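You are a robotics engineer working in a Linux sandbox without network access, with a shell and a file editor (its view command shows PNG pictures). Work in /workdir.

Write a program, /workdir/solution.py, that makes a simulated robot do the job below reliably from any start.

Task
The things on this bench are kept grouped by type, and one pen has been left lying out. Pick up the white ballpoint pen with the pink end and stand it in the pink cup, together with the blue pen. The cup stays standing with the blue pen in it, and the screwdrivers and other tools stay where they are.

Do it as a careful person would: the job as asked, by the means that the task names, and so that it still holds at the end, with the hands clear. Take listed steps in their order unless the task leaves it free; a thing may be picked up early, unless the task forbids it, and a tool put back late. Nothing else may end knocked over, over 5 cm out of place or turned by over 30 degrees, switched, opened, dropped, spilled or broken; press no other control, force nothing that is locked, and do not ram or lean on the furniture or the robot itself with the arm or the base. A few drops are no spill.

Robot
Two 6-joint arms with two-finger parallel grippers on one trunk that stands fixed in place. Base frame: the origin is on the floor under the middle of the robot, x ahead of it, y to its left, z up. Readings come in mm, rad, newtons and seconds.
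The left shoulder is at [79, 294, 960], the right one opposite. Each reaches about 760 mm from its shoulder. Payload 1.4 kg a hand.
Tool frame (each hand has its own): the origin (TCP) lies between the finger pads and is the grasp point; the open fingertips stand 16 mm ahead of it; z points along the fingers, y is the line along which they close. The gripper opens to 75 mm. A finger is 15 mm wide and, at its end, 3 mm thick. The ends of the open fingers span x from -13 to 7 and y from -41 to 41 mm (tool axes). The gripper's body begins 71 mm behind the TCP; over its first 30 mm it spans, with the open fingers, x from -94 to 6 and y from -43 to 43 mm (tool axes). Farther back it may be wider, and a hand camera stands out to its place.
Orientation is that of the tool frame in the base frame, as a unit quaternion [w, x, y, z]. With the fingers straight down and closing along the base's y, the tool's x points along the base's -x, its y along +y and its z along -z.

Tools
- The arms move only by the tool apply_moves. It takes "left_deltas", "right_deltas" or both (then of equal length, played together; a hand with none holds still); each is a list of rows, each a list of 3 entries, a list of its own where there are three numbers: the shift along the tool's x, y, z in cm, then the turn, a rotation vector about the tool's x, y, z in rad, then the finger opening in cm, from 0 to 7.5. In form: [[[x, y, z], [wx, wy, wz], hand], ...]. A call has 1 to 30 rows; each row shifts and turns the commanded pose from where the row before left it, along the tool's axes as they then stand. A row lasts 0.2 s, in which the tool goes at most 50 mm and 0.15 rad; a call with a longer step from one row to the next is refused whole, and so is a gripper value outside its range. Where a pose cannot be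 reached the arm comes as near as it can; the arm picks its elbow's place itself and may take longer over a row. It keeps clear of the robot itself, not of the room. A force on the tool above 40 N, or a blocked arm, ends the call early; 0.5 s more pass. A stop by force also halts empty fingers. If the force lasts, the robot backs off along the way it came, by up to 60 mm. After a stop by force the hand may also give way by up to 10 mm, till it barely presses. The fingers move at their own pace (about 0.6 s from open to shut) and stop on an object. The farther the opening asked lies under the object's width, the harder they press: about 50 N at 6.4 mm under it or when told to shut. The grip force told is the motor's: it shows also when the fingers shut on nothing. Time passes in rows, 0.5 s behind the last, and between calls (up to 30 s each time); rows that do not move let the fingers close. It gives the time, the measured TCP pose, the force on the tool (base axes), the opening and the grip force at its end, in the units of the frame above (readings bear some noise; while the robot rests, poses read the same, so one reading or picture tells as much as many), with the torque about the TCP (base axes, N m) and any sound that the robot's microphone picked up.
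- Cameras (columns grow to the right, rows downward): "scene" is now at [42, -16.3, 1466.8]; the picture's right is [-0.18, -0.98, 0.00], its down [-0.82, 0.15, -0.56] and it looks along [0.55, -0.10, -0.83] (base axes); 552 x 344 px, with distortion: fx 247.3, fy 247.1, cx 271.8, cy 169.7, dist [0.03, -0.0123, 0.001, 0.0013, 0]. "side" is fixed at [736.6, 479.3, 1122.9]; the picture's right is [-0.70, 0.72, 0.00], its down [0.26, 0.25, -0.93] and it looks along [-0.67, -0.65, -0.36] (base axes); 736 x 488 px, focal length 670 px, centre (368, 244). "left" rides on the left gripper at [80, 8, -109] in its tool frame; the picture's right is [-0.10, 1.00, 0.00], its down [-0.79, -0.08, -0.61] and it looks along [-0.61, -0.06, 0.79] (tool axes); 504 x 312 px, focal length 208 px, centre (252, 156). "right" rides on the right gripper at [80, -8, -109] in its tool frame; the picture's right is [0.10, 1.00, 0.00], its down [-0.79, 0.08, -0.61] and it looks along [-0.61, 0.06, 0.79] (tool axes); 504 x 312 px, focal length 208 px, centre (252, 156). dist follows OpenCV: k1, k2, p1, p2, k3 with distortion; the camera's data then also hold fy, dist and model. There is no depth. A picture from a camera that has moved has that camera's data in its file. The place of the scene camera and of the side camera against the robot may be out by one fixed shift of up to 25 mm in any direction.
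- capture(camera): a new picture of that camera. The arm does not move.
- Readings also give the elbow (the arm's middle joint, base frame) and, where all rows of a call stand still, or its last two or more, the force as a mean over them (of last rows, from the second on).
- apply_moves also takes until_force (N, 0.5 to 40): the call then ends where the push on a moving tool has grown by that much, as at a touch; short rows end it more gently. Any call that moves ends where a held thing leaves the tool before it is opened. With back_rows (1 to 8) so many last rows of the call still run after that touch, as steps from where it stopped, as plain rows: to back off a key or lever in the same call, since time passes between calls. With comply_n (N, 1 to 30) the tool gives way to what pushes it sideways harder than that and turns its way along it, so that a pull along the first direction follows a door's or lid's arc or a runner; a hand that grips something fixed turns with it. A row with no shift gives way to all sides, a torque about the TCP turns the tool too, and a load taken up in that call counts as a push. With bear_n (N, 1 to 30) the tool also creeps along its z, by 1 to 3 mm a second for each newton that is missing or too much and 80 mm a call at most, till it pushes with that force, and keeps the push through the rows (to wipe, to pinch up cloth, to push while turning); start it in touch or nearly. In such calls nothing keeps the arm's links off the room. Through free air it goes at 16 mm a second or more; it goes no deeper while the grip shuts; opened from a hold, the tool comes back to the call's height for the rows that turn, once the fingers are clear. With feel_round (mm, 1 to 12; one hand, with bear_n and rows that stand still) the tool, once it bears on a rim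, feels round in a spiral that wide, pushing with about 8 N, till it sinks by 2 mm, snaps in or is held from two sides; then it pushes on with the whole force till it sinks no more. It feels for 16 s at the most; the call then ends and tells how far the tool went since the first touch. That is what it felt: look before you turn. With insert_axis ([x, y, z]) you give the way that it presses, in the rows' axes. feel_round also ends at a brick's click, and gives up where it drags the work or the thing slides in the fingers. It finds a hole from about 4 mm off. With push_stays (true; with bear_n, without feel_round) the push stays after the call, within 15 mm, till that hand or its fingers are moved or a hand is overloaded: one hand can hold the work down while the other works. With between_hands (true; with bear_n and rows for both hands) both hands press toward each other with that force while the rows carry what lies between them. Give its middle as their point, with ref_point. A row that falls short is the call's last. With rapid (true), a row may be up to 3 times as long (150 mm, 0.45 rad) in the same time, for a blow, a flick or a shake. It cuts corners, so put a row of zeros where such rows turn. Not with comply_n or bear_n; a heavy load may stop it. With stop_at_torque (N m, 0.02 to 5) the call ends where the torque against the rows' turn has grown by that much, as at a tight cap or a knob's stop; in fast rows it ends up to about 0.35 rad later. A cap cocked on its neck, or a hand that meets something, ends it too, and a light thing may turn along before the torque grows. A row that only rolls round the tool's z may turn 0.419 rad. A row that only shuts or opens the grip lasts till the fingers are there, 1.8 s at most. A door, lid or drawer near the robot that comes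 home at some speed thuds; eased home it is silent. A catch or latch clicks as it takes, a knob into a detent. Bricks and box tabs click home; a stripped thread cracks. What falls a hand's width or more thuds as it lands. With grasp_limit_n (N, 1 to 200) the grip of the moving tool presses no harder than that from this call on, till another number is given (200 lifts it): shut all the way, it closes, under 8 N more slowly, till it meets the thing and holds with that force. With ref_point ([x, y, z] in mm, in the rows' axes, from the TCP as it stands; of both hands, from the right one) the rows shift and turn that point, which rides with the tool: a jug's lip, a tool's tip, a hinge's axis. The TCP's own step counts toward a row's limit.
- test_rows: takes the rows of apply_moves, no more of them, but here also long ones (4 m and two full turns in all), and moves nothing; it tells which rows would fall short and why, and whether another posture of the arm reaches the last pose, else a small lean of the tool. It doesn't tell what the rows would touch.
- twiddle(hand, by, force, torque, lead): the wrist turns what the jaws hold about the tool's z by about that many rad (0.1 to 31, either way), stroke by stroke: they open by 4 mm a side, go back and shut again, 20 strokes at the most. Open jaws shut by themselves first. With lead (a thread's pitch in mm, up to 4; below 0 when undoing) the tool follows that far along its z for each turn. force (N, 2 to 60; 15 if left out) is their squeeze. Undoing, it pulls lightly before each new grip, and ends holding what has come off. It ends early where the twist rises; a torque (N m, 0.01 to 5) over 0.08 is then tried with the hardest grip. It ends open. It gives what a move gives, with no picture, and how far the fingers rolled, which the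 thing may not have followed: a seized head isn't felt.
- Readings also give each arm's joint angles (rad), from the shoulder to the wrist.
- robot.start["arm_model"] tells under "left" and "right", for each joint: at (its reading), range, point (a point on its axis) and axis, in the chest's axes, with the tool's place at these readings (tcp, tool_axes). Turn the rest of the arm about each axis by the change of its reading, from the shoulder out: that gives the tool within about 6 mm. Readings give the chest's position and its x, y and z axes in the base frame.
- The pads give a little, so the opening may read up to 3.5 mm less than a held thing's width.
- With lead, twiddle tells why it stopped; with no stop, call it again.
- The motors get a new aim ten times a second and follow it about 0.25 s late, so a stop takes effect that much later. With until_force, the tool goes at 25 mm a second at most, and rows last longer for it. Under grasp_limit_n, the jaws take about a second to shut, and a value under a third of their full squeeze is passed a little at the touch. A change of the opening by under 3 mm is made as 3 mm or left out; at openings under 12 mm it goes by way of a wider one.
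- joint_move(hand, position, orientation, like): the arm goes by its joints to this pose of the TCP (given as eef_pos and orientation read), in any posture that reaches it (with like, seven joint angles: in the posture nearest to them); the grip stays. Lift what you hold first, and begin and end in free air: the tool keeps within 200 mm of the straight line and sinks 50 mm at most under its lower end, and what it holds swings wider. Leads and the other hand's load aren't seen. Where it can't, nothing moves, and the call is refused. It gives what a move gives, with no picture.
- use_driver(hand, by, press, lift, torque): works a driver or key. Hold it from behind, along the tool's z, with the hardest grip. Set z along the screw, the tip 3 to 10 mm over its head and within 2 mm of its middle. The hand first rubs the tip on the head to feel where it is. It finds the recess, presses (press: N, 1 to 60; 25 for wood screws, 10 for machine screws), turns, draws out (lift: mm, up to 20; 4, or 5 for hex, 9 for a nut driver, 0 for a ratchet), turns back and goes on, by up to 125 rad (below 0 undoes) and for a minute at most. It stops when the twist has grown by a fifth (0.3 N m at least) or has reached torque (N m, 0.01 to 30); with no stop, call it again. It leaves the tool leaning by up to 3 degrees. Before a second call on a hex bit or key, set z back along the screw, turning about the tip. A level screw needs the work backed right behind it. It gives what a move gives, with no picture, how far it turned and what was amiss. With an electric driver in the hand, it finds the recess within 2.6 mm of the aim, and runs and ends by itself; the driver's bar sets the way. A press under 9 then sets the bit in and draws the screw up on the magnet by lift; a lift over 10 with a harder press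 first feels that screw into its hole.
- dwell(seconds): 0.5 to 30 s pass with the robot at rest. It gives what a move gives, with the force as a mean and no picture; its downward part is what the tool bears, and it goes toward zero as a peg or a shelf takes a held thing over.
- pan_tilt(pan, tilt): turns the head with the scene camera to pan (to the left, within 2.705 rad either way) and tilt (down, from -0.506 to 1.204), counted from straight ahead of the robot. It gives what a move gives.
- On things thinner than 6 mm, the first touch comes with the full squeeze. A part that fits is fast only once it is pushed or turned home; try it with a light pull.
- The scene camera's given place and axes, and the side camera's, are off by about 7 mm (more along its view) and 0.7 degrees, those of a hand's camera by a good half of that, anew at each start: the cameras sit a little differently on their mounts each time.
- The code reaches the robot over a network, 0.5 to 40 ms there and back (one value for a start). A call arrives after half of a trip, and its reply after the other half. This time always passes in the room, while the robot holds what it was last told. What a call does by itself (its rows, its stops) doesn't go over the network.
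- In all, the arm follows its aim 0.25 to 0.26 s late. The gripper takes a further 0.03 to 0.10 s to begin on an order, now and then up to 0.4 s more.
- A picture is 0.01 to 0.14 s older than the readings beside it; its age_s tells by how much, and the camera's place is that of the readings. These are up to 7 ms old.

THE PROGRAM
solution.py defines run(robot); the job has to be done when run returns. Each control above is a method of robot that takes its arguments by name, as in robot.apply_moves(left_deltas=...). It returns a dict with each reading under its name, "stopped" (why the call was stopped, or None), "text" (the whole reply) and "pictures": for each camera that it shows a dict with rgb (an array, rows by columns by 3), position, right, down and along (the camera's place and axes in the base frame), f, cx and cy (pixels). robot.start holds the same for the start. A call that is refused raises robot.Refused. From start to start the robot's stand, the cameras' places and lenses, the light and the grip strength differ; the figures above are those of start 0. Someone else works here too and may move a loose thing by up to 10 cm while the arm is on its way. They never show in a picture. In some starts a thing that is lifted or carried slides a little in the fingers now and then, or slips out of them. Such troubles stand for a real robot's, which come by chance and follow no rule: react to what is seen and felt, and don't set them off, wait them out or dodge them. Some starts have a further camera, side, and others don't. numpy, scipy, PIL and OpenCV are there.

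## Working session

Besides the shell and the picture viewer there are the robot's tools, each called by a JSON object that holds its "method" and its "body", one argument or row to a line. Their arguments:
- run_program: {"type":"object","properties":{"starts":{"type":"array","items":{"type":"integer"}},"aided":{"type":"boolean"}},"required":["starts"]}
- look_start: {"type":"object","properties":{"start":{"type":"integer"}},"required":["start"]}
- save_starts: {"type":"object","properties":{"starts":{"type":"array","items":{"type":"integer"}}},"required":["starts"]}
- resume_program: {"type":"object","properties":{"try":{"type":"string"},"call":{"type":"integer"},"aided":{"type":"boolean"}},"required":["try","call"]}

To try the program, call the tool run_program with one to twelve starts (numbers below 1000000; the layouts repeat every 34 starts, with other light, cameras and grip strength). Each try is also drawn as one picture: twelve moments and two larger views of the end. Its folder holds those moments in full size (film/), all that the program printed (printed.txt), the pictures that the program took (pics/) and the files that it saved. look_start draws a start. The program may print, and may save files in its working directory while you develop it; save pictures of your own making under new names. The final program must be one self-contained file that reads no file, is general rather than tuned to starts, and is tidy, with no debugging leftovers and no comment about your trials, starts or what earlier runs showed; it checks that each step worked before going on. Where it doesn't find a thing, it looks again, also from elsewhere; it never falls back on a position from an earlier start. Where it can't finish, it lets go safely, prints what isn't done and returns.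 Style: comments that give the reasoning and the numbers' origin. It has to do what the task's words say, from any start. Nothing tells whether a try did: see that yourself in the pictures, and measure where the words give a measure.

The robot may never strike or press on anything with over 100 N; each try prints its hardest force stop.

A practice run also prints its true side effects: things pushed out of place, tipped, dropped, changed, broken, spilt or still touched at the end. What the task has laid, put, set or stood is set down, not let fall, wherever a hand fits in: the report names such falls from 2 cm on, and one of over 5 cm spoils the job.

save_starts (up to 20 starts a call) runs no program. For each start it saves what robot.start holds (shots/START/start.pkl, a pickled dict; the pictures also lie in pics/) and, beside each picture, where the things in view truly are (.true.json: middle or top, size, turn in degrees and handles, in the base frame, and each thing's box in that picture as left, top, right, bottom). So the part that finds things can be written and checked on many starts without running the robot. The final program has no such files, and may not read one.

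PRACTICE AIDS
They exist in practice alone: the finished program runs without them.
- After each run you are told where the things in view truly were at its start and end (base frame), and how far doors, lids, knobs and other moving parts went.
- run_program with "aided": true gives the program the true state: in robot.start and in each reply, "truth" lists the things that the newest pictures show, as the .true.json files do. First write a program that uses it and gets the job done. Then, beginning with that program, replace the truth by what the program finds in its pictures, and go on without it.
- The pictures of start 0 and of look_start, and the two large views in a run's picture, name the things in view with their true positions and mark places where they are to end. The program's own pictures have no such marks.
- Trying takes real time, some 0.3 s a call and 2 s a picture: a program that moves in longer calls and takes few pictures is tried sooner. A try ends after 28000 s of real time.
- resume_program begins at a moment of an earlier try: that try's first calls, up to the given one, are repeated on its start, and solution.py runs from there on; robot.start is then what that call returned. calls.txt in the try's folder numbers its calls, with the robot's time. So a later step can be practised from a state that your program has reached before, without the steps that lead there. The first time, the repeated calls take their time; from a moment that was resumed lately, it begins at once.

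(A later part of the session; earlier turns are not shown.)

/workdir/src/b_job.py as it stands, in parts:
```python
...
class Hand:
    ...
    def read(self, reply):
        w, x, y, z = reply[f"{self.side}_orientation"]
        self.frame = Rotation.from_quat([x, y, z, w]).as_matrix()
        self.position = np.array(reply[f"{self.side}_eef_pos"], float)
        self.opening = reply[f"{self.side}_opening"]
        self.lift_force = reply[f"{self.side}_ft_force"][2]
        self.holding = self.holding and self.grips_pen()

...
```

{"method": "run_program", "body": {
  "starts": [2,6],
  "aided": true
}}

```text
start 2: the program ran to its end; ended at 151 s after 136 calls; force stops 0; side effects: none; picture: runs/019_start2/film.png
truly, at the start (base frame, mm): ballpoint pen middle [301.0, -57.0, 768.0], turned -90.0 degrees; cup top [360.0, 100.0, 764.0], turned -90.0 degrees; gel pen middle [354.0, 113.0, 815.0], turned -96.0 degrees; ribbon cable middle [339.0, -133.0, 774.0], turned -99.0 degrees; phone battery middle [344.0, -136.0, 773.0], turned -99.0 degrees; speaker module middle [282.0, -126.0, 771.0], turned -99.0 degrees; opened phone middle [351.0, -137.0, 772.0], turned -99.0 degrees; repair mat middle [351.0, -124.0, 761.0], turned -88.0 degrees; board cover middle [406.0, -146.0, 779.0], turned -99.0 degrees; pen cup middle [360.0, 100.0, 790.0], turned -90.0 degrees; near clamp screw middle [286.0, 193.0, 772.0], turned to -0.0 degrees (shut -3240.0, open 3240.0); near holder jaw middle [334.0, 200.0, 776.0], slid to 0.0 (shut -18.0, open 18.0); glue tube middle [503.0, -105.0, 867.0], turned -90.0 degrees; phone back cover middle [412.0, -94.0, 767.0], turned -87.0 degrees; cross screwdriver middle [503.0, -168.0, 849.0], turned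 -90.0 degrees; precision screwdriver middle [376.0, -231.0, 768.0], turned -90.0 degrees
truly, at the end (base frame, mm): ballpoint pen middle [354.0, -34.0, 773.0], turned -142.0 degrees; cup top [360.0, 100.0, 764.0], turned -90.0 degrees; temperature down key middle [293.0, -373.0, 868.0], slid to -0.0 (shut 0.0, open 2.0); gel pen middle [354.0, 113.0, 815.0], turned -96.0 degrees; temperature up key middle [283.0, -395.0, 868.0], slid to -0.0 (shut 0.0, open 2.0); near clamp screw middle [286.0, 193.0, 772.0], turned to -0.0 degrees (shut -3240.0, open 3240.0); near holder jaw middle [334.0, 200.0, 776.0], slid to 0.0 (shut -18.0, open 18.0); leg of the blue tweezers middle [286.0, -242.0, 768.0], turned to -0.0 degrees (shut 0.0, open 4.0); air flow dial middle [283.0, -382.0, 834.0], turned to 120.0 degrees (shut 0.0, open 240.0); tweezers middle [294.0, -237.0, 768.0], turned -123.0 degrees; speaker module middle [282.0, -126.0, 771.0], turned -99.0 degrees; warm preset key middle [270.0, -424.0, 868.0], slid to -0.0 (shut 0.0, open 2.0); ribbon cable middle [339.0, -134.0, 774.0], turned -99.0 degrees; phone battery middle [344.0, -136.0, 773.0], turned -99.0 degrees; precision screwdriver middle [376.0, -231.0, 768.0], turned -90.0 degrees; board holder middle [368.0, 215.0, 770.0], turned -83.0 degrees
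truly, parts that move: near clamp screw turns from -3240 (shut) to 3240 (open) degrees: -0 at the start, -0 to -0 on the way, -0 at the end; near holder jaw slides from -18 (shut) to 18 (open) mm: 0 at the start, 0 to 0 on the way, 0 at the end; far holder jaw slides from -18 (shut) to 18 (open) mm: 0 at the start, 0 to 0 on the way, 0 at the end; leg of the blue tweezers turns from 0 (shut) to 4 (open) degrees: -0 at the start, -0 to -0 on the way, -0 at the end; air flow dial turns from 0 (shut) to 240 (open) degrees: 120 at the start, 120 to 120 on the way, 120 at the end; pump dish slides from 0 (shut) to 7 (open) mm: -0 at the start, -0 to -0 on the way, -0 at the end; temperature down key slides from 0 (shut) to 2 (open) mm: -0 at the start, -0 to -0 on the way, -0 at the end; temperature up key slides from 0 (shut) to 2 (open) mm: -0 at the start, -0 to -0 on the way, -0 at the end
Scenario
Setback: forced.
Setback: forced.
Setback: forced.
Setback: forced.
Setback: forced.
Setback: forced.
Setback: forced.
Setback: forced.
Setback: forced.
Setback: forced.
Not done: the white pen was not seen to stand in the cup.

start 6: the program ran to its end; ended at 459 s after 416 calls; force stops 0; side effects: none; picture: runs/019_start6/film.png
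truly, at the start (base frame, mm): ballpoint pen middle [351.0, -107.0, 768.0], turned -90.0 degrees; cup top [410.0, 50.0, 764.0], turned -90.0 degrees; ribbon cable middle [389.0, -183.0, 774.0], turned -99.0 degrees; speaker module middle [332.0, -176.0, 771.0], turned -99.0 degrees; phone battery middle [394.0, -186.0, 773.0], turned -99.0 degrees; opened phone middle [401.0, -187.0, 772.0], turned -99.0 degrees; gel pen middle [404.0, 62.0, 815.0], turned -96.0 degrees; repair mat middle [401.0, -174.0, 761.0], turned -88.0 degrees; board cover middle [456.0, -196.0, 779.0], turned -99.0 degrees; volume key middle [408.0, -250.0, 764.0], turned -90.0 degrees; near clamp screw middle [336.0, 143.0, 772.0], turned to -0.0 degrees (shut -3240.0, open 3240.0); leg of the blue tweezers middle [336.0, -292.0, 768.0], turned to -0.0 degrees (shut 0.0, open 4.0); precision screwdriver middle [426.0, -281.0, 768.0], turned -90.0 degrees; phone back cover middle [461.0, -144.0, 767.0], turned -87.0 degrees; glue tube middle [553.0, -155.0, 867.0], turned -90.0 degrees; tweezers middle [344.0, -287.0, 768.0], turned -123.0 degrees
truly, at the end (base frame, mm): ballpoint pen middle [347.0, -109.0, 768.0], turned -90.0 degrees; cup top [410.0, 50.0, 764.0], turned -90.0 degrees; speaker module middle [332.0, -176.0, 771.0], turned -99.0 degrees; near clamp screw middle [336.0, 143.0, 772.0], turned to -0.0 degrees (shut -3240.0, open 3240.0); ribbon cable middle [389.0, -183.0, 774.0], turned -99.0 degrees; near holder jaw middle [384.0, 150.0, 776.0], slid to 0.0 (shut -18.0, open 18.0); leg of the blue tweezers middle [336.0, -292.0, 768.0], turned to -0.0 degrees (shut 0.0, open 4.0); phone battery middle [393.0, -186.0, 773.0], turned -99.0 degrees; tweezers middle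 [344.0, -287.0, 768.0], turned -123.0 degrees; temperature down key middle [343.0, -423.0, 868.0], slid to -0.0 (shut 0.0, open 2.0); opened phone middle [400.0, -187.0, 772.0], turned -99.0 degrees; gel pen middle [404.0, 62.0, 815.0], turned -96.0 degrees; repair mat middle [401.0, -174.0, 761.0], turned -88.0 degrees; temperature up key middle [333.0, -445.0, 868.0], slid to -0.0 (shut 0.0, open 2.0); volume key middle [408.0, -250.0, 764.0], turned -90.0 degrees; board holder middle [418.0, 165.0, 770.0], turned -83.0 degrees
truly, parts that move: near clamp screw turns from -3240 (shut) to 3240 (open) degrees: -0 at the start, -0 to -0 on the way, -0 at the end; leg of the blue tweezers turns from 0 (shut) to 4 (open) degrees: -0 at the start, -0 to -0 on the way, -0 at the end; near holder jaw slides from -18 (shut) to 18 (open) mm: 0 at the start, 0 to 0 on the way, 0 at the end; far holder jaw slides from -18 (shut) to 18 (open) mm: 0 at the start, 0 to 0 on the way, 0 at the end; air flow dial turns from 0 (shut) to 240 (open) degrees: 120 at the start, 120 to 120 on the way, 120 at the end; temperature down key slides from 0 (shut) to 2 (open) mm: -0 at the start, -0 to -0 on the way, -0 at the end; temperature up key slides from 0 (shut) to 2 (open) mm: -0 at the start, -0 to -0 on the way, -0 at the end
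Scenario
Setback: the offered pen was not seen.
Setback: the offered pen was not seen.
Setback: the offered pen was not seen.
Setback: the offered pen was not seen.
Setback: the offered pen was not seen.
Setback: the offered pen was not seen.
Setback: the offered pen was not seen.
Setback: the offered pen was not seen.
Setback: the offered pen was not seen.
Setback: the offered pen was not seen.
Not done: the white pen was not seen to stand in the cup.
```

```bash
cd /workdir; cat src/a_vision.py src/b_job.py > solution.py; python3 -c "import solution"; awk 'length>120{print FILENAME": "FNR}' solution.py; grep -n -i -E 'truth|debug|trial|open\(|pickle|start [0-9]|run [0-9]|TODO' solution.py; wc -l solution.py; python3 - <<'E'
import ast,re
s=open('/workdir/solution.py').read(); t=ast.parse(s)
names=[n.name for n in ast.walk(t) if isinstance(n,(ast.FunctionDef,ast.ClassDef))]+[x.id for n in t.body if isinstance(n,ast.Assign) for x in n.targets]
print('unused:',[n for n in names if len(re.findall(r'\b'+n+r'\b',s))<2])
E
```

```text
982 solution.py
unused: ['run']
```

{"method": "run_program", "body": {
  "starts": [201,202,203,1204,2305,3406,4507,5608,6709,7810,8911,9012]
}}

```text
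start 201: the program ran to its end; ended at 64 s after 65 calls; force stops 0; side effects: none; picture: runs/020_start201/film.png
truly, at the start (base frame, mm): ballpoint pen middle [301.0, -57.0, 768.0], turned -90.0 degrees; cup top [360.0, 100.0, 764.0], turned -90.0 degrees; gel pen middle [354.0, 113.0, 815.0], turned -96.0 degrees; pen cup middle [360.0, 100.0, 790.0], turned -90.0 degrees; near holder jaw middle [334.0, 200.0, 776.0], slid to 0.0 (shut -18.0, open 18.0); near clamp screw middle [286.0, 193.0, 772.0], turned to -0.0 degrees (shut -3240.0, open 3240.0); ribbon cable middle [339.0, -133.0, 774.0], turned -99.0 degrees; phone battery middle [344.0, -136.0, 773.0], turned -99.0 degrees; speaker module middle [282.0, -126.0, 771.0], turned -99.0 degrees; opened phone middle [351.0, -137.0, 772.0], turned -99.0 degrees; glue tube middle [503.0, -105.0, 867.0], turned -90.0 degrees; cross screwdriver middle [503.0, -168.0, 849.0], turned -90.0 degrees; board cover middle [406.0, -146.0, 779.0], turned -99.0 degrees; repair mat middle [351.0, -124.0, 761.0], turned -88.0 degrees; dropper cap middle [448.0, 57.0, 809.0], turned -90.0 degrees; pentalobe screwdriver middle [502.0, -191.0, 842.0], turned -90.0 degrees
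truly, at the end (base frame, mm): ballpoint pen middle [343.0, 109.0, 826.0], turned -139.0 degrees; cup top [360.0, 100.0, 764.0], turned -90.0 degrees; temperature down key middle [293.0, -373.0, 868.0], slid to -0.0 (shut 0.0, open 2.0); gel pen middle [354.0, 113.0, 815.0], turned -95.0 degrees; temperature up key middle [283.0, -395.0, 868.0], slid to -0.0 (shut 0.0, open 2.0); near clamp screw middle [286.0, 193.0, 772.0], turned to -0.0 degrees (shut -3240.0, open 3240.0); near holder jaw middle [334.0, 200.0, 776.0], slid to 0.0 (shut -18.0, open 18.0); air flow dial middle [283.0, -382.0, 834.0], turned to 120.0 degrees (shut 0.0, open 240.0); leg of the blue tweezers middle [286.0, -242.0, 768.0], turned to -0.0 degrees (shut 0.0, open 4.0); tweezers middle [294.0, -237.0, 768.0], turned -123.0 degrees; warm preset key middle [270.0, -424.0, 868.0], slid to -0.0 (shut 0.0, open 2.0); speaker module middle [282.0, -126.0, 771.0], turned -99.0 degrees; ribbon cable middle [339.0, -133.0, 774.0], turned -99.0 degrees; phone battery middle [344.0, -136.0, 773.0], turned -99.0 degrees; precision screwdriver middle [376.0, -231.0, 768.0], turned -90.0 degrees; volume key middle [358.0, -200.0, 764.0], turned -90.0 degrees
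truly, parts that move: near holder jaw slides from -18 (shut) to 18 (open) mm: 0 at the start, 0 to 0 on the way, 0 at the end; near clamp screw turns from -3240 (shut) to 3240 (open) degrees: -0 at the start, -0 to -0 on the way, -0 at the end; temperature down key slides from 0 (shut) to 2 (open) mm: -0 at the start, -0 to -0 on the way, -0 at the end; temperature up key slides from 0 (shut) to 2 (open) mm: -0 at the start, -0 to -0 on the way, -0 at the end; leg of the blue tweezers turns from 0 (shut) to 4 (open) degrees: -0 at the start, -0 to -0 on the way, -0 at the end; air flow dial turns from 0 (shut) to 240 (open) degrees: 120 at the start, 120 to 120 on the way, 120 at the end; far holder jaw slides from -18 (shut) to 18 (open) mm: 0 at the start, 0 to 0 on the way, 0 at the end; warm preset key slides from 0 (shut) to 2 (open) mm: -0 at the start, -0 to -0 on the way, -0 at the end
Done: the white pen stands in the cup with the blue pen.

start 202: the program ran to its end; ended at 67 s after 65 calls; force stops 0; side effects: none; picture: runs/020_start202/film.png
truly, at the start (base frame, mm): ballpoint pen middle [301.0, -57.0, 768.0], turned -90.0 degrees; cup top [360.0, 100.0, 764.0], turned -90.0 degrees; gel pen middle [354.0, 113.0, 815.0], turned -96.0 degrees; ribbon cable middle [339.0, -133.0, 774.0], turned -99.0 degrees; phone battery middle [344.0, -136.0, 773.0], turned -99.0 degrees; opened phone middle [351.0, -137.0, 772.0], turned -99.0 degrees; speaker module middle [282.0, -126.0, 771.0], turned -99.0 degrees; repair mat middle [351.0, -124.0, 761.0], turned -88.0 degrees; pen cup middle [360.0, 100.0, 790.0], turned -90.0 degrees; glue tube middle [503.0, -105.0, 867.0], turned -90.0 degrees; board cover middle [406.0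, -146.0, 779.0], turned -99.0 degrees; phone back cover middle [412.0, -94.0, 767.0], turned -87.0 degrees; sim tray middle [415.0, -71.0, 765.0], turned -104.0 degrees; flat screwdriver middle [509.0, -57.0, 845.0], turned -90.0 degrees; cross screwdriver middle [503.0, -168.0, 849.0], turned -90.0 degrees; near holder jaw middle [334.0, 200.0, 776.0], slid to 0.0 (shut -18.0, open 18.0)
truly, at the end (base frame, mm): ballpoint pen middle [343.0, 109.0, 826.0], turned 179.0 degrees; cup top [360.0, 100.0, 764.0], turned -90.0 degrees; temperature down key middle [293.0, -373.0, 868.0], slid to -0.0 (shut 0.0, open 2.0); temperature up key middle [283.0, -395.0, 868.0], slid to -0.0 (shut 0.0, open 2.0); gel pen middle [355.0, 113.0, 815.0], turned -98.0 degrees; near clamp screw middle [286.0, 193.0, 772.0], turned to -0.0 degrees (shut -3240.0, open 3240.0); near holder jaw middle [334.0, 200.0, 776.0], slid to 0.0 (shut -18.0, open 18.0); air flow dial middle [283.0, -382.0, 834.0], turned to 120.0 degrees (shut 0.0, open 240.0); leg of the blue tweezers middle [286.0, -242.0, 768.0], turned to -0.0 degrees (shut 0.0, open 4.0); tweezers middle [294.0, -237.0, 768.0], turned -123.0 degrees; warm preset key middle [270.0, -424.0, 868.0], slid to -0.0 (shut 0.0, open 2.0); speaker module middle [282.0, -126.0, 771.0], turned -99.0 degrees; ribbon cable middle [339.0, -134.0, 774.0], turned -99.0 degrees; phone battery middle [344.0, -136.0, 773.0], turned -99.0 degrees; precision screwdriver middle [376.0, -231.0, 768.0], turned -90.0 degrees; board holder middle [368.0, 215.0, 770.0], turned -83.0 degrees
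truly, parts that move: near holder jaw slides from -18 (shut) to 18 (open) mm: 0 at the start, 0 to 0 on the way, 0 at the end; near clamp screw turns from -3240 (shut) to 3240 (open) degrees: -0 at the start, -0 to -0 on the way, -0 at the end; far holder jaw slides from -18 (shut) to 18 (open) mm: 0 at the start, 0 to 0 on the way, 0 at the end; leg of the blue tweezers turns from 0 (shut) to 4 (open) degrees: -0 at the start, -0 to -0 on the way, -0 at the end; air flow dial turns from 0 (shut) to 240 (open) degrees: 120 at the start, 120 to 120 on the way, 120 at the end; pump dish slides from 0 (shut) to 7 (open) mm: -0 at the start, -0 to -0 on the way, -0 at the end; temperature down key slides from 0 (shut) to 2 (open) mm: -0 at the start, -0 to -0 on the way, -0 at the end; warm preset key slides from 0 (shut) to 2 (open) mm: -0 at the start, -0 to -0 on the way, -0 at the end
Done: the white pen stands in the cup with the blue pen.

start 203: the program ran to its end; ended at 62 s after 62 calls; force stops 0; side effects: none; picture: runs/020_start203/film.png
truly, at the start (base frame, mm): ballpoint pen middle [301.0, -57.0, 768.0], turned -90.0 degrees; cup top [360.0, 100.0, 764.0], turned -90.0 degrees; gel pen middle [354.0, 113.0, 815.0], turned -96.0 degrees; pen cup middle [360.0, 100.0, 790.0], turned -90.0 degrees; ribbon cable middle [339.0, -133.0, 774.0], turned -99.0 degrees; phone battery middle [344.0, -136.0, 773.0], turned -99.0 degrees; speaker module middle [282.0, -126.0, 771.0], turned -99.0 degrees; near holder jaw middle [334.0, 200.0, 776.0], slid to 0.0 (shut -18.0, open 18.0); near clamp screw middle [286.0, 193.0, 772.0], turned to -0.0 degrees (shut -3240.0, open 3240.0); opened phone middle [351.0, -137.0, 772.0],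 turned -99.0 degrees; repair mat middle [351.0, -124.0, 761.0], turned -88.0 degrees; glue tube middle [503.0, -105.0, 867.0], turned -90.0 degrees; board cover middle [406.0, -146.0, 779.0], turned -99.0 degrees; phone back cover middle [412.0, -94.0, 767.0], turned -87.0 degrees; sim tray middle [415.0, -71.0, 765.0], turned -104.0 degrees; flat screwdriver middle [509.0, -57.0, 845.0], turned -90.0 degrees
truly, at the end (base frame, mm): ballpoint pen middle [343.0, 108.0, 826.0], turned 114.0 degrees; cup top [360.0, 100.0, 764.0], turned -90.0 degrees; temperature down key middle [293.0, -373.0, 868.0], slid to -0.0 (shut 0.0, open 2.0); gel pen middle [354.0, 113.0, 815.0], turned -95.0 degrees; near clamp screw middle [286.0, 193.0, 772.0], turned to -0.0 degrees (shut -3240.0, open 3240.0); temperature up key middle [283.0, -395.0, 868.0], slid to -0.0 (shut 0.0, open 2.0); near holder jaw middle [334.0, 200.0, 776.0], slid to 0.0 (shut -18.0, open 18.0); leg of the blue tweezers middle [286.0, -242.0, 768.0], turned to -0.0 degrees (shut 0.0, open 4.0); tweezers middle [294.0, -237.0, 768.0], turned -123.0 degrees; air flow dial middle [283.0, -382.0, 834.0], turned to 120.0 degrees (shut 0.0, open 240.0); speaker module middle [282.0, -126.0, 771.0], turned -99.0 degrees; ribbon cable middle [339.0, -133.0, 774.0], turned -99.0 degrees; phone battery middle [344.0, -136.0, 773.0], turned -99.0 degrees; board holder middle [368.0, 215.0, 770.0], turned -83.0 degrees; pen cup middle [360.0, 100.0, 790.0], turned -90.0 degrees; precision screwdriver middle [376.0, -231.0, 768.0], turned -90.0 degrees
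truly, parts that move: near holder jaw slides from -18 (shut) to 18 (open) mm: 0 at the start, 0 to 0 on the way, 0 at the end; near clamp screw turns from -3240 (shut) to 3240 (open) degrees: -0 at the start, -0 to -0 on the way, -0 at the end; far holder jaw slides from -18 (shut) to 18 (open) mm: 0 at the start, 0 to 0 on the way, 0 at the end; leg of the blue tweezers turns from 0 (shut) to 4 (open) degrees: -0 at the start, -0 to -0 on the way, -0 at the end; air flow dial turns from 0 (shut) to 240 (open) degrees: 120 at the start, 120 to 120 on the way, 120 at the end; temperature up key slides from 0 (shut) to 2 (open) mm: -0 at the start, -0 to -0 on the way, -0 at the end; temperature down key slides from 0 (shut) to 2 (open) mm: -0 at the start, -0 to -0 on the way, -0 at the end
Done: the white pen stands in the cup with the blue pen.

start 1204: the program ran to its end; ended at 61 s after 59 calls; force stops 0; side effects: none; picture: runs/020_start1204/film.png
truly, at the start (base frame, mm): ballpoint pen middle [301.0, -57.0, 768.0], turned -90.0 degrees; cup top [360.0, 100.0, 764.0], turned -90.0 degrees; gel pen middle [354.0, 113.0, 815.0], turned -96.0 degrees; pen cup middle [360.0, 100.0, 790.0], turned -90.0 degrees; near holder jaw middle [334.0, 200.0, 776.0], slid to 0.0 (shut -18.0, open 18.0); near clamp screw middle [286.0, 193.0, 772.0], turned to -0.0 degrees (shut -3240.0, open 3240.0); ribbon cable middle [339.0, -133.0, 774.0], turned -99.0 degrees; phone battery middle [344.0, -136.0, 773.0], turned -99.0 degrees; speaker module middle [282.0, -126.0, 771.0], turned -99.0 degrees; opened phone middle [351.0, -137.0, 772.0], turned -99.0 degrees; board holder middle [368.0, 215.0, 770.0], turned -83.0 degrees; repair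 mat middle [351.0, -124.0, 761.0], turned -88.0 degrees; far holder jaw middle [403.0, 208.0, 776.0], slid to 0.0 (shut -18.0, open 18.0); dropper cap middle [448.0, 57.0, 809.0], turned -90.0 degrees; board cover middle [406.0, -146.0, 779.0], turned -99.0 degrees; glue tube middle [503.0, -105.0, 867.0], turned -90.0 degrees
truly, at the end (base frame, mm): ballpoint pen middle [343.0, 109.0, 826.0], turned 178.0 degrees; cup top [360.0, 100.0, 764.0], turned -90.0 degrees; temperature down key middle [293.0, -373.0, 868.0], slid to -0.0 (shut 0.0, open 2.0); gel pen middle [355.0, 112.0, 814.0], turned -99.0 degrees; near clamp screw middle [286.0, 193.0, 772.0], turned to -0.0 degrees (shut -3240.0, open 3240.0); temperature up key middle [283.0, -395.0, 868.0], slid to -0.0 (shut 0.0, open 2.0); near holder jaw middle [334.0, 200.0, 776.0], slid to 0.0 (shut -18.0, open 18.0); leg of the blue tweezers middle [286.0, -242.0, 768.0], turned to -0.0 degrees (shut 0.0, open 4.0); tweezers middle [294.0, -237.0, 768.0], turned -123.0 degrees; air flow dial middle [283.0, -382.0, 834.0], turned to 120.0 degrees (shut 0.0, open 240.0); speaker module middle [282.0, -126.0, 771.0], turned -99.0 degrees; ribbon cable middle [339.0, -133.0, 774.0], turned -99.0 degrees; phone battery middle [344.0, -136.0, 773.0], turned -99.0 degrees; warm preset key middle [270.0, -424.0, 868.0], slid to -0.0 (shut 0.0, open 2.0); precision screwdriver middle [376.0, -231.0, 768.0], turned -90.0 degrees; opened phone middle [351.0, -137.0, 772.0], turned -99.0 degrees
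truly, parts that move: near holder jaw slides from -18 (shut) to 18 (open) mm: 0 at the start, 0 to 0 on the way, 0 at the end; near clamp screw turns from -3240 (shut) to 3240 (open) degrees: -0 at the start, -0 to -0 on the way, -0 at the end; far holder jaw slides from -18 (shut) to 18 (open) mm: 0 at the start, 0 to 0 on the way, 0 at the end; temperature down key slides from 0 (shut) to 2 (open) mm: -0 at the start, -0 to -0 on the way, -0 at the end; leg of the blue tweezers turns from 0 (shut) to 4 (open) degrees: -0 at the start, -0 to -0 on the way, -0 at the end; air flow dial turns from 0 (shut) to 240 (open) degrees: 120 at the start, 120 to 120 on the way, 120 at the end; temperature up key slides from 0 (shut) to 2 (open) mm: -0 at the start, -0 to -0 on the way, -0 at the end; warm preset key slides from 0 (shut) to 2 (open) mm: -0 at the start, -0 to -0 on the way, -0 at the end
Done: the white pen stands in the cup with the blue pen.

start 2305: the program ran to its end; ended at 63 s after 68 calls; force stops 0; side effects: none; picture: runs/020_start2305/film.png
truly, at the start (base frame, mm): ballpoint pen middle [301.0, -57.0, 768.0], turned -90.0 degrees; cup top [360.0, 100.0, 764.0], turned -90.0 degrees; gel pen middle [354.0, 113.0, 815.0], turned -96.0 degrees; ribbon cable middle [339.0, -133.0, 774.0], turned -99.0 degrees; phone battery middle [344.0, -136.0, 773.0], turned -99.0 degrees; speaker module middle [282.0, -126.0, 771.0], turned -99.0 degrees; opened phone middle [351.0, -137.0, 772.0], turned -99.0 degrees; glue tube middle [503.0, -105.0, 867.0], turned -90.0 degrees; near clamp screw middle [286.0, 193.0, 772.0], turned to -0.0 degrees (shut -3240.0, open 3240.0); repair mat middle [351.0, -124.0, 761.0], turned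 -88.0 degrees; near holder jaw middle [334.0, 200.0, 776.0], slid to 0.0 (shut -18.0, open 18.0); board cover middle [406.0, -146.0, 779.0], turned -99.0 degrees; cross screwdriver middle [503.0, -168.0, 849.0], turned -90.0 degrees; pen cup middle [360.0, 100.0, 790.0], turned -90.0 degrees; pentalobe screwdriver middle [502.0, -191.0, 842.0], turned -90.0 degrees; flat screwdriver middle [509.0, -57.0, 845.0], turned -90.0 degrees
truly, at the end (base frame, mm): ballpoint pen middle [343.0, 110.0, 826.0], turned -137.0 degrees; cup top [360.0, 100.0, 764.0], turned -90.0 degrees; temperature down key middle [293.0, -373.0, 868.0], slid to -0.0 (shut 0.0, open 2.0); gel pen middle [355.0, 113.0, 814.0], turned -92.0 degrees; temperature up key middle [283.0, -395.0, 868.0], slid to -0.0 (shut 0.0, open 2.0); near clamp screw middle [286.0, 193.0, 772.0], turned to -0.0 degrees (shut -3240.0, open 3240.0); near holder jaw middle [334.0, 200.0, 776.0], slid to 0.0 (shut -18.0, open 18.0); leg of the blue tweezers middle [286.0, -242.0, 768.0], turned to -0.0 degrees (shut 0.0, open 4.0); tweezers middle [294.0, -237.0, 768.0], turned -123.0 degrees; air flow dial middle [283.0, -382.0, 834.0], turned to 120.0 degrees (shut 0.0, open 240.0); speaker module middle [282.0, -126.0, 771.0], turned -99.0 degrees; ribbon cable middle [339.0, -133.0, 774.0], turned -99.0 degrees; phone battery middle [344.0, -136.0, 773.0], turned -99.0 degrees; warm preset key middle [270.0, -424.0, 868.0], slid to -0.0 (shut 0.0, open 2.0); precision screwdriver middle [376.0, -231.0, 768.0], turned -90.0 degrees; opened phone middle [351.0, -137.0, 772.0], turned -99.0 degrees
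truly, parts that move: near clamp screw turns from -3240 (shut) to 3240 (open) degrees: -0 at the start, -0 to -0 on the way, -0 at the end; near holder jaw slides from -18 (shut) to 18 (open) mm: 0 at the start, 0 to 0 on the way, 0 at the end; temperature down key slides from 0 (shut) to 2 (open) mm: -0 at the start, -0 to -0 on the way, -0 at the end; temperature up key slides from 0 (shut) to 2 (open) mm: -0 at the start, -0 to -0 on the way, -0 at the end; leg of the blue tweezers turns from 0 (shut) to 4 (open) degrees: -0 at the start, -0 to -0 on the way, -0 at the end; air flow dial turns from 0 (shut) to 240 (open) degrees: 120 at the start, 120 to 120 on the way, 120 at the end; warm preset key slides from 0 (shut) to 2 (open) mm: -0 at the start, -0 to -0 on the way, -0 at the end; far holder jaw slides from -18 (shut) to 18 (open) mm: 0 at the start, 0 to 0 on the way, 0 at the end
Done: the white pen stands in the cup with the blue pen.

start 3406: the program ran to its end; ended at 67 s after 68 calls; force stops 0; side effects: none; picture: runs/020_start3406/film.png
truly, at the start (base frame, mm): ballpoint pen middle [351.0, -107.0, 768.0], turned -90.0 degrees; cup top [410.0, 50.0, 764.0], turned -90.0 degrees; gel pen middle [404.0, 62.0, 815.0], turned -96.0 degrees; near clamp screw middle [336.0, 143.0, 772.0], turned to -0.0 degrees (shut -3240.0, open 3240.0); near holder jaw middle [384.0, 150.0, 776.0], slid to 0.0 (shut -18.0, open 18.0); pen cup middle [410.0, 50.0, 790.0], turned -90.0 degrees; board holder middle [418.0, 165.0, 770.0], turned -83.0 degrees; far holder jaw middle [453.0, 158.0, 776.0], slid to 0.0 (shut -18.0, open 18.0); speaker module middle [332.0, -176.0, 771.0], turned -99.0 degrees; far clamp screw middle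 [502.0, 165.0, 772.0], turned to 0.0 degrees (shut -3240.0, open 3240.0); dropper cap middle [498.0, 7.0, 809.0], turned -90.0 degrees; ribbon cable middle [389.0, -183.0, 774.0], turned -99.0 degrees; phone battery middle [394.0, -186.0, 773.0], turned -99.0 degrees; glue remover bottle middle [498.0, 7.0, 779.0], turned -90.0 degrees; opened phone middle [401.0, -187.0, 772.0], turned -99.0 degrees; sim adapter box middle [532.0, 227.0, 776.0], turned -74.0 degrees
truly, at the end (base frame, mm): ballpoint pen middle [393.0, 58.0, 826.0], turned 119.0 degrees; cup top [410.0, 50.0, 764.0], turned -90.0 degrees; speaker module middle [332.0, -176.0, 771.0], turned -99.0 degrees; near clamp screw middle [336.0, 143.0, 772.0], turned to -0.0 degrees (shut -3240.0, open 3240.0); leg of the blue tweezers middle [336.0, -292.0, 768.0], turned to -0.0 degrees (shut 0.0, open 4.0); ribbon cable middle [389.0, -183.0, 774.0], turned -99.0 degrees; phone battery middle [394.0, -186.0, 773.0], turned -99.0 degrees; temperature down key middle [343.0, -423.0, 868.0], slid to -0.0 (shut 0.0, open 2.0); tweezers middle [344.0, -287.0, 768.0], turned -123.0 degrees; near holder jaw middle [384.0, 150.0, 776.0], slid to 0.0 (shut -18.0, open 18.0); opened phone middle [401.0, -187.0, 772.0], turned -99.0 degrees; gel pen middle [404.0, 62.0, 815.0], turned -97.0 degrees; temperature up key middle [333.0, -445.0, 868.0], slid to -0.0 (shut 0.0, open 2.0); repair mat middle [401.0, -174.0, 761.0], turned -88.0 degrees; board holder middle [418.0, 165.0, 770.0], turned -83.0 degrees; air flow dial middle [333.0, -432.0, 834.0], turned to 120.0 degrees (shut 0.0, open 240.0)
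truly, parts that move: near clamp screw turns from -3240 (shut) to 3240 (open) degrees: -0 at the start, -0 to -0 on the way, -0 at the end; near holder jaw slides from -18 (shut) to 18 (open) mm: 0 at the start, 0 to 0 on the way, 0 at the end; far holder jaw slides from -18 (shut) to 18 (open) mm: 0 at the start, 0 to 0 on the way, 0 at the end; far clamp screw turns from -3240 (shut) to 3240 (open) degrees: 0 at the start, 0 to 0 on the way, 0 at the end; leg of the blue tweezers turns from 0 (shut) to 4 (open) degrees: -0 at the start, -0 to -0 on the way, -0 at the end; temperature down key slides from 0 (shut) to 2 (open) mm: -0 at the start, -0 to -0 on the way, -0 at the end; air flow dial turns from 0 (shut) to 240 (open) degrees: 120 at the start, 120 to 120 on the way, 120 at the end; temperature up key slides from 0 (shut) to 2 (open) mm: -0 at the start, -0 to -0 on the way, -0 at the end
Done: the white pen stands in the cup with the blue pen.

start 4507: the program ran to its end; ended at 67 s after 69 calls; force stops 0; side effects: none; picture: runs/020_start4507/film.png
truly, at the start (base frame, mm): ballpoint pen middle [301.0, -57.0, 768.0], turned -90.0 degrees; cup top [360.0, 100.0, 764.0], turned -90.0 degrees; ribbon cable middle [339.0, -133.0, 774.0], turned -99.0 degrees; phone battery middle [344.0, -136.0, 773.0], turned -99.0 degrees; speaker module middle [282.0, -126.0, 771.0], turned -99.0 degrees; opened phone middle [351.0, -137.0, 772.0], turned -99.0 degrees; repair mat middle [351.0, -124.0, 761.0], turned -88.0 degrees; board cover middle [406.0, -146.0, 779.0], turned -99.0 degrees; gel pen middle [354.0, 113.0, 815.0], turned -96.0 degrees; glue tube middle [503.0, -105.0, 867.0], turned -90.0 degrees; cross screwdriver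 middle [503.0, -168.0, 849.0], turned -90.0 degrees; phone back cover middle [412.0, -94.0, 767.0], turned -87.0 degrees; precision screwdriver middle [376.0, -231.0, 768.0], turned -90.0 degrees; leg of the blue tweezers middle [286.0, -242.0, 768.0], turned to -0.0 degrees (shut 0.0, open 4.0); sim tray middle [415.0, -71.0, 765.0], turned -104.0 degrees; pentalobe screwdriver middle [502.0, -191.0, 842.0], turned -90.0 degrees
truly, at the end (base frame, mm): ballpoint pen middle [343.0, 109.0, 826.0], turned -180.0 degrees; cup top [360.0, 100.0, 764.0], turned -90.0 degrees; temperature down key middle [293.0, -373.0, 868.0], slid to -0.0 (shut 0.0, open 2.0); gel pen middle [355.0, 113.0, 815.0], turned -96.0 degrees; temperature up key middle [283.0, -395.0, 868.0], slid to -0.0 (shut 0.0, open 2.0); near clamp screw middle [286.0, 193.0, 772.0], turned to -0.0 degrees (shut -3240.0, open 3240.0); near holder jaw middle [334.0, 200.0, 776.0], slid to 0.0 (shut -18.0, open 18.0); air flow dial middle [283.0, -382.0, 834.0], turned to 120.0 degrees (shut 0.0, open 240.0); leg of the blue tweezers middle [286.0, -242.0, 768.0], turned to -0.0 degrees (shut 0.0, open 4.0); tweezers middle [294.0, -237.0, 768.0], turned -123.0 degrees; warm preset key middle [270.0, -424.0, 868.0], slid to -0.0 (shut 0.0, open 2.0); speaker module middle [282.0, -126.0, 771.0], turned -99.0 degrees; ribbon cable middle [339.0, -134.0, 774.0], turned -99.0 degrees; phone battery middle [344.0, -136.0, 773.0], turned -99.0 degrees; precision screwdriver middle [376.0, -231.0, 768.0], turned -90.0 degrees; pen cup middle [360.0, 100.0, 790.0], turned -90.0 degrees
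truly, parts that move: leg of the blue tweezers turns from 0 (shut) to 4 (open) degrees: -0 at the start, -0 to -0 on the way, -0 at the end; temperature down key slides from 0 (shut) to 2 (open) mm: -0 at the start, -0 to -0 on the way, -0 at the end; temperature up key slides from 0 (shut) to 2 (open) mm: -0 at the start, -0 to -0 on the way, -0 at the end; near clamp screw turns from -3240 (shut) to 3240 (open) degrees: -0 at the start, -0 to -0 on the way, -0 at the end; near holder jaw slides from -18 (shut) to 18 (open) mm: 0 at the start, 0 to 0 on the way, 0 at the end; air flow dial turns from 0 (shut) to 240 (open) degrees: 120 at the start, 120 to 120 on the way, 120 at the end; warm preset key slides from 0 (shut) to 2 (open) mm: -0 at the start, -0 to -0 on the way, -0 at the end; far holder jaw slides from -18 (shut) to 18 (open) mm: 0 at the start, 0 to 0 on the way, 0 at the end
Done: the white pen stands in the cup with the blue pen.

start 5608: the program ran to its end; ended at 64 s after 62 calls; force stops 0; side effects: none; picture: runs/020_start5608/film.png
truly, at the start (base frame, mm): ballpoint pen middle [301.0, -57.0, 768.0], turned -90.0 degrees; cup top [360.0, 100.0, 764.0], turned -90.0 degrees; gel pen middle [354.0, 113.0, 815.0], turned -96.0 degrees; near holder jaw middle [334.0, 200.0, 776.0], slid to 0.0 (shut -18.0, open 18.0); ribbon cable middle [339.0, -133.0, 774.0], turned -99.0 degrees; phone battery middle [344.0, -136.0, 773.0], turned -99.0 degrees; pen cup middle [360.0, 100.0, 790.0], turned -90.0 degrees; speaker module middle [282.0, -126.0, 771.0], turned -99.0 degrees; far holder jaw middle [403.0, 208.0, 776.0], slid to 0.0 (shut -18.0, open 18.0); opened phone middle [351.0, -137.0, 772.0], turned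 -99.0 degrees; board holder middle [368.0, 215.0, 770.0], turned -83.0 degrees; near clamp screw middle [286.0, 193.0, 772.0], turned to -0.0 degrees (shut -3240.0, open 3240.0); repair mat middle [351.0, -124.0, 761.0], turned -88.0 degrees; board cover middle [406.0, -146.0, 779.0], turned -99.0 degrees; glue tube middle [503.0, -105.0, 867.0], turned -90.0 degrees; far clamp screw middle [452.0, 215.0, 772.0], turned to 0.0 degrees (shut -3240.0, open 3240.0)
truly, at the end (base frame, mm): ballpoint pen middle [343.0, 109.0, 826.0], turned 133.0 degrees; cup top [360.0, 100.0, 764.0], turned -90.0 degrees; temperature down key middle [293.0, -373.0, 868.0], slid to -0.0 (shut 0.0, open 2.0); gel pen middle [355.0, 113.0, 815.0], turned -95.0 degrees; temperature up key middle [283.0, -395.0, 868.0], slid to -0.0 (shut 0.0, open 2.0); near clamp screw middle [286.0, 193.0, 772.0], turned to -0.0 degrees (shut -3240.0, open 3240.0); near holder jaw middle [334.0, 200.0, 776.0], slid to 0.0 (shut -18.0, open 18.0); air flow dial middle [283.0, -382.0, 834.0], turned to 120.0 degrees (shut 0.0, open 240.0); leg of the blue tweezers middle [286.0, -242.0, 768.0], turned to -0.0 degrees (shut 0.0, open 4.0); tweezers middle [294.0, -237.0, 768.0], turned -123.0 degrees; warm preset key middle [270.0, -424.0, 868.0], slid to -0.0 (shut 0.0, open 2.0); speaker module middle [282.0, -126.0, 771.0], turned -99.0 degrees; ribbon cable middle [339.0, -134.0, 774.0], turned -99.0 degrees; phone battery middle [344.0, -136.0, 773.0], turned -99.0 degrees; board holder middle [368.0, 215.0, 770.0], turned -83.0 degrees; precision screwdriver middle [376.0, -231.0, 768.0], turned -90.0 degrees
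truly, parts that move: near holder jaw slides from -18 (shut) to 18 (open) mm: 0 at the start, 0 to 0 on the way, 0 at the end; far holder jaw slides from -18 (shut) to 18 (open) mm: 0 at the start, 0 to 0 on the way, 0 at the end; near clamp screw turns from -3240 (shut) to 3240 (open) degrees: -0 at the start, -0 to -0 on the way, -0 at the end; far clamp screw turns from -3240 (shut) to 3240 (open) degrees: 0 at the start, 0 to 0 on the way, 0 at the end; leg of the blue tweezers turns from 0 (shut) to 4 (open) degrees: -0 at the start, -0 to -0 on the way, -0 at the end; air flow dial turns from 0 (shut) to 240 (open) degrees: 120 at the start, 120 to 120 on the way, 120 at the end; pump dish slides from 0 (shut) to 7 (open) mm: -0 at the start, -0 to -0 on the way, -0 at the end; temperature down key slides from 0 (shut) to 2 (open) mm: -0 at the start, -0 to -0 on the way, -0 at the end
Done: the white pen stands in the cup with the blue pen.

start 6709: the program ran to its end; ended at 65 s after 66 calls; force stops 0; side effects: none; picture: runs/020_start6709/film.png
truly, at the start (base frame, mm): ballpoint pen middle [301.0, -57.0, 768.0], turned -90.0 degrees; cup top [360.0, 100.0, 764.0], turned -90.0 degrees; ribbon cable middle [339.0, -133.0, 774.0], turned -99.0 degrees; phone battery middle [344.0, -136.0, 773.0], turned -99.0 degrees; speaker module middle [282.0, -126.0, 771.0], turned -99.0 degrees; opened phone middle [351.0, -137.0, 772.0], turned -99.0 degrees; repair mat middle [351.0, -124.0, 761.0], turned -88.0 degrees; board cover middle [406.0, -146.0, 779.0], turned -99.0 degrees; leg of the blue tweezers middle [286.0, -242.0, 768.0], turned to -0.0 degrees (shut 0.0, open 4.0); precision screwdriver middle [376.0, -231.0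, 768.0], turned -90.0 degrees; cross screwdriver middle [503.0, -168.0, 849.0], turned -90.0 degrees; glue tube middle [503.0, -105.0, 867.0], turned -90.0 degrees; phone back cover middle [412.0, -94.0, 767.0], turned -87.0 degrees; tweezers middle [294.0, -237.0, 768.0], turned -123.0 degrees; pentalobe screwdriver middle [502.0, -191.0, 842.0], turned -90.0 degrees; sim tray middle [415.0, -71.0, 765.0], turned -104.0 degrees
truly, at the end (base frame, mm): ballpoint pen middle [343.0, 109.0, 826.0], turned 87.0 degrees; cup top [360.0, 100.0, 764.0], turned -90.0 degrees; temperature down key middle [293.0, -373.0, 868.0], slid to -0.0 (shut 0.0, open 2.0); temperature up key middle [283.0, -395.0, 868.0], slid to -0.0 (shut 0.0, open 2.0); gel pen middle [355.0, 113.0, 815.0], turned -95.0 degrees; near clamp screw middle [286.0, 193.0, 772.0], turned to -0.0 degrees (shut -3240.0, open 3240.0); air flow dial middle [283.0, -382.0, 834.0], turned to 120.0 degrees (shut 0.0, open 240.0); near holder jaw middle [334.0, 200.0, 776.0], slid to 0.0 (shut -18.0, open 18.0); leg of the blue tweezers middle [286.0, -242.0, 768.0], turned to -0.0 degrees (shut 0.0, open 4.0); tweezers middle [294.0, -237.0, 768.0], turned -123.0 degrees; warm preset key middle [270.0, -424.0, 868.0], slid to -0.0 (shut 0.0, open 2.0); speaker module middle [282.0, -126.0, 771.0], turned -99.0 degrees; ribbon cable middle [339.0, -134.0, 774.0], turned -99.0 degrees; phone battery middle [344.0, -136.0, 773.0], turned -99.0 degrees; precision screwdriver middle [376.0, -231.0, 768.0], turned -90.0 degrees; opened phone middle [351.0, -137.0, 772.0], turned -99.0 degrees
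truly, parts that move: leg of the blue tweezers turns from 0 (shut) to 4 (open) degrees: -0 at the start, -0 to -0 on the way, -0 at the end; temperature down key slides from 0 (shut) to 2 (open) mm: -0 at the start, -0 to -0 on the way, -0 at the end; temperature up key slides from 0 (shut) to 2 (open) mm: -0 at the start, -0 to -0 on the way, -0 at the end; air flow dial turns from 0 (shut) to 240 (open) degrees: 120 at the start, 120 to 120 on the way, 120 at the end; warm preset key slides from 0 (shut) to 2 (open) mm: -0 at the start, -0 to -0 on the way, -0 at the end; near clamp screw turns from -3240 (shut) to 3240 (open) degrees: -0 at the start, -0 to -0 on the way, -0 at the end; near holder jaw slides from -18 (shut) to 18 (open) mm: 0 at the start, 0 to 0 on the way, 0 at the end; far holder jaw slides from -18 (shut) to 18 (open) mm: 0 at the start, 0 to 0 on the way, 0 at the end
Done: the white pen stands in the cup with the blue pen.

start 7810: the program ran to its end; ended at 70 s after 74 calls; force stops 0; side effects: none; picture: runs/020_start7810/film.png
truly, at the start (base frame, mm): ballpoint pen middle [301.0, -57.0, 768.0], turned -90.0 degrees; cup top [360.0, 100.0, 764.0], turned -90.0 degrees; gel pen middle [354.0, 113.0, 815.0], turned -96.0 degrees; cross screwdriver middle [503.0, -168.0, 849.0], turned -90.0 degrees; pentalobe screwdriver middle [502.0, -191.0, 842.0], turned -90.0 degrees; near holder jaw middle [334.0, 200.0, 776.0], slid to 0.0 (shut -18.0, open 18.0); ribbon cable middle [339.0, -133.0, 774.0], turned -99.0 degrees; glue tube middle [503.0, -105.0, 867.0], turned -90.0 degrees; board cover middle [406.0, -146.0, 779.0], turned -99.0 degrees; tri-point screwdriver middle [502.0, -213.0, 842.0],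 turned -90.0 degrees; phone battery middle [344.0, -136.0, 773.0], turned -99.0 degrees; opened phone middle [351.0, -137.0, 772.0], turned -99.0 degrees; far holder jaw middle [403.0, 208.0, 776.0], slid to 0.0 (shut -18.0, open 18.0); board holder middle [368.0, 215.0, 770.0], turned -83.0 degrees; near clamp screw middle [286.0, 193.0, 772.0], turned to -0.0 degrees (shut -3240.0, open 3240.0); pen cup middle [360.0, 100.0, 790.0], turned -90.0 degrees
truly, at the end (base frame, mm): ballpoint pen middle [344.0, 110.0, 826.0], turned 163.0 degrees; cup top [360.0, 100.0, 764.0], turned -90.0 degrees; temperature down key middle [293.0, -373.0, 868.0], slid to -0.0 (shut 0.0, open 2.0); gel pen middle [355.0, 113.0, 814.0], turned -87.0 degrees; near clamp screw middle [286.0, 193.0, 772.0], turned to -0.0 degrees (shut -3240.0, open 3240.0); temperature up key middle [283.0, -395.0, 868.0], slid to -0.0 (shut 0.0, open 2.0); near holder jaw middle [334.0, 200.0, 776.0], slid to 0.0 (shut -18.0, open 18.0); leg of the blue tweezers middle [286.0, -242.0, 768.0], turned to -0.0 degrees (shut 0.0, open 4.0); tweezers middle [294.0, -237.0, 768.0], turned -123.0 degrees; air flow dial middle [283.0, -382.0, 834.0], turned to 120.0 degrees (shut 0.0, open 240.0); speaker module middle [282.0, -126.0, 771.0], turned -99.0 degrees; ribbon cable middle [339.0, -133.0, 774.0], turned -99.0 degrees; phone battery middle [344.0, -136.0, 773.0], turned -99.0 degrees; board holder middle [368.0, 215.0, 770.0], turned -83.0 degrees; warm preset key middle [270.0, -424.0, 868.0], slid to -0.0 (shut 0.0, open 2.0); pen cup middle [360.0, 100.0, 790.0], turned -90.0 degrees
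truly, parts that move: near holder jaw slides from -18 (shut) to 18 (open) mm: 0 at the start, 0 to 0 on the way, 0 at the end; far holder jaw slides from -18 (shut) to 18 (open) mm: 0 at the start, 0 to 0 on the way, 0 at the end; near clamp screw turns from -3240 (shut) to 3240 (open) degrees: -0 at the start, -0 to -0 on the way, -0 at the end; far clamp screw turns from -3240 (shut) to 3240 (open) degrees: 0 at the start, 0 to 0 on the way, 0 at the end; temperature down key slides from 0 (shut) to 2 (open) mm: -0 at the start, -0 to -0 on the way, -0 at the end; leg of the blue tweezers turns from 0 (shut) to 4 (open) degrees: -0 at the start, -0 to -0 on the way, -0 at the end; air flow dial turns from 0 (shut) to 240 (open) degrees: 120 at the start, 120 to 120 on the way, 120 at the end; temperature up key slides from 0 (shut) to 2 (open) mm: -0 at the start, -0 to -0 on the way, -0 at the end
Done: the white pen stands in the cup with the blue pen.

start 8911: the program ran to its end; ended at 77 s after 75 calls; force stops 0; side effects: none; picture: runs/020_start8911/film.png
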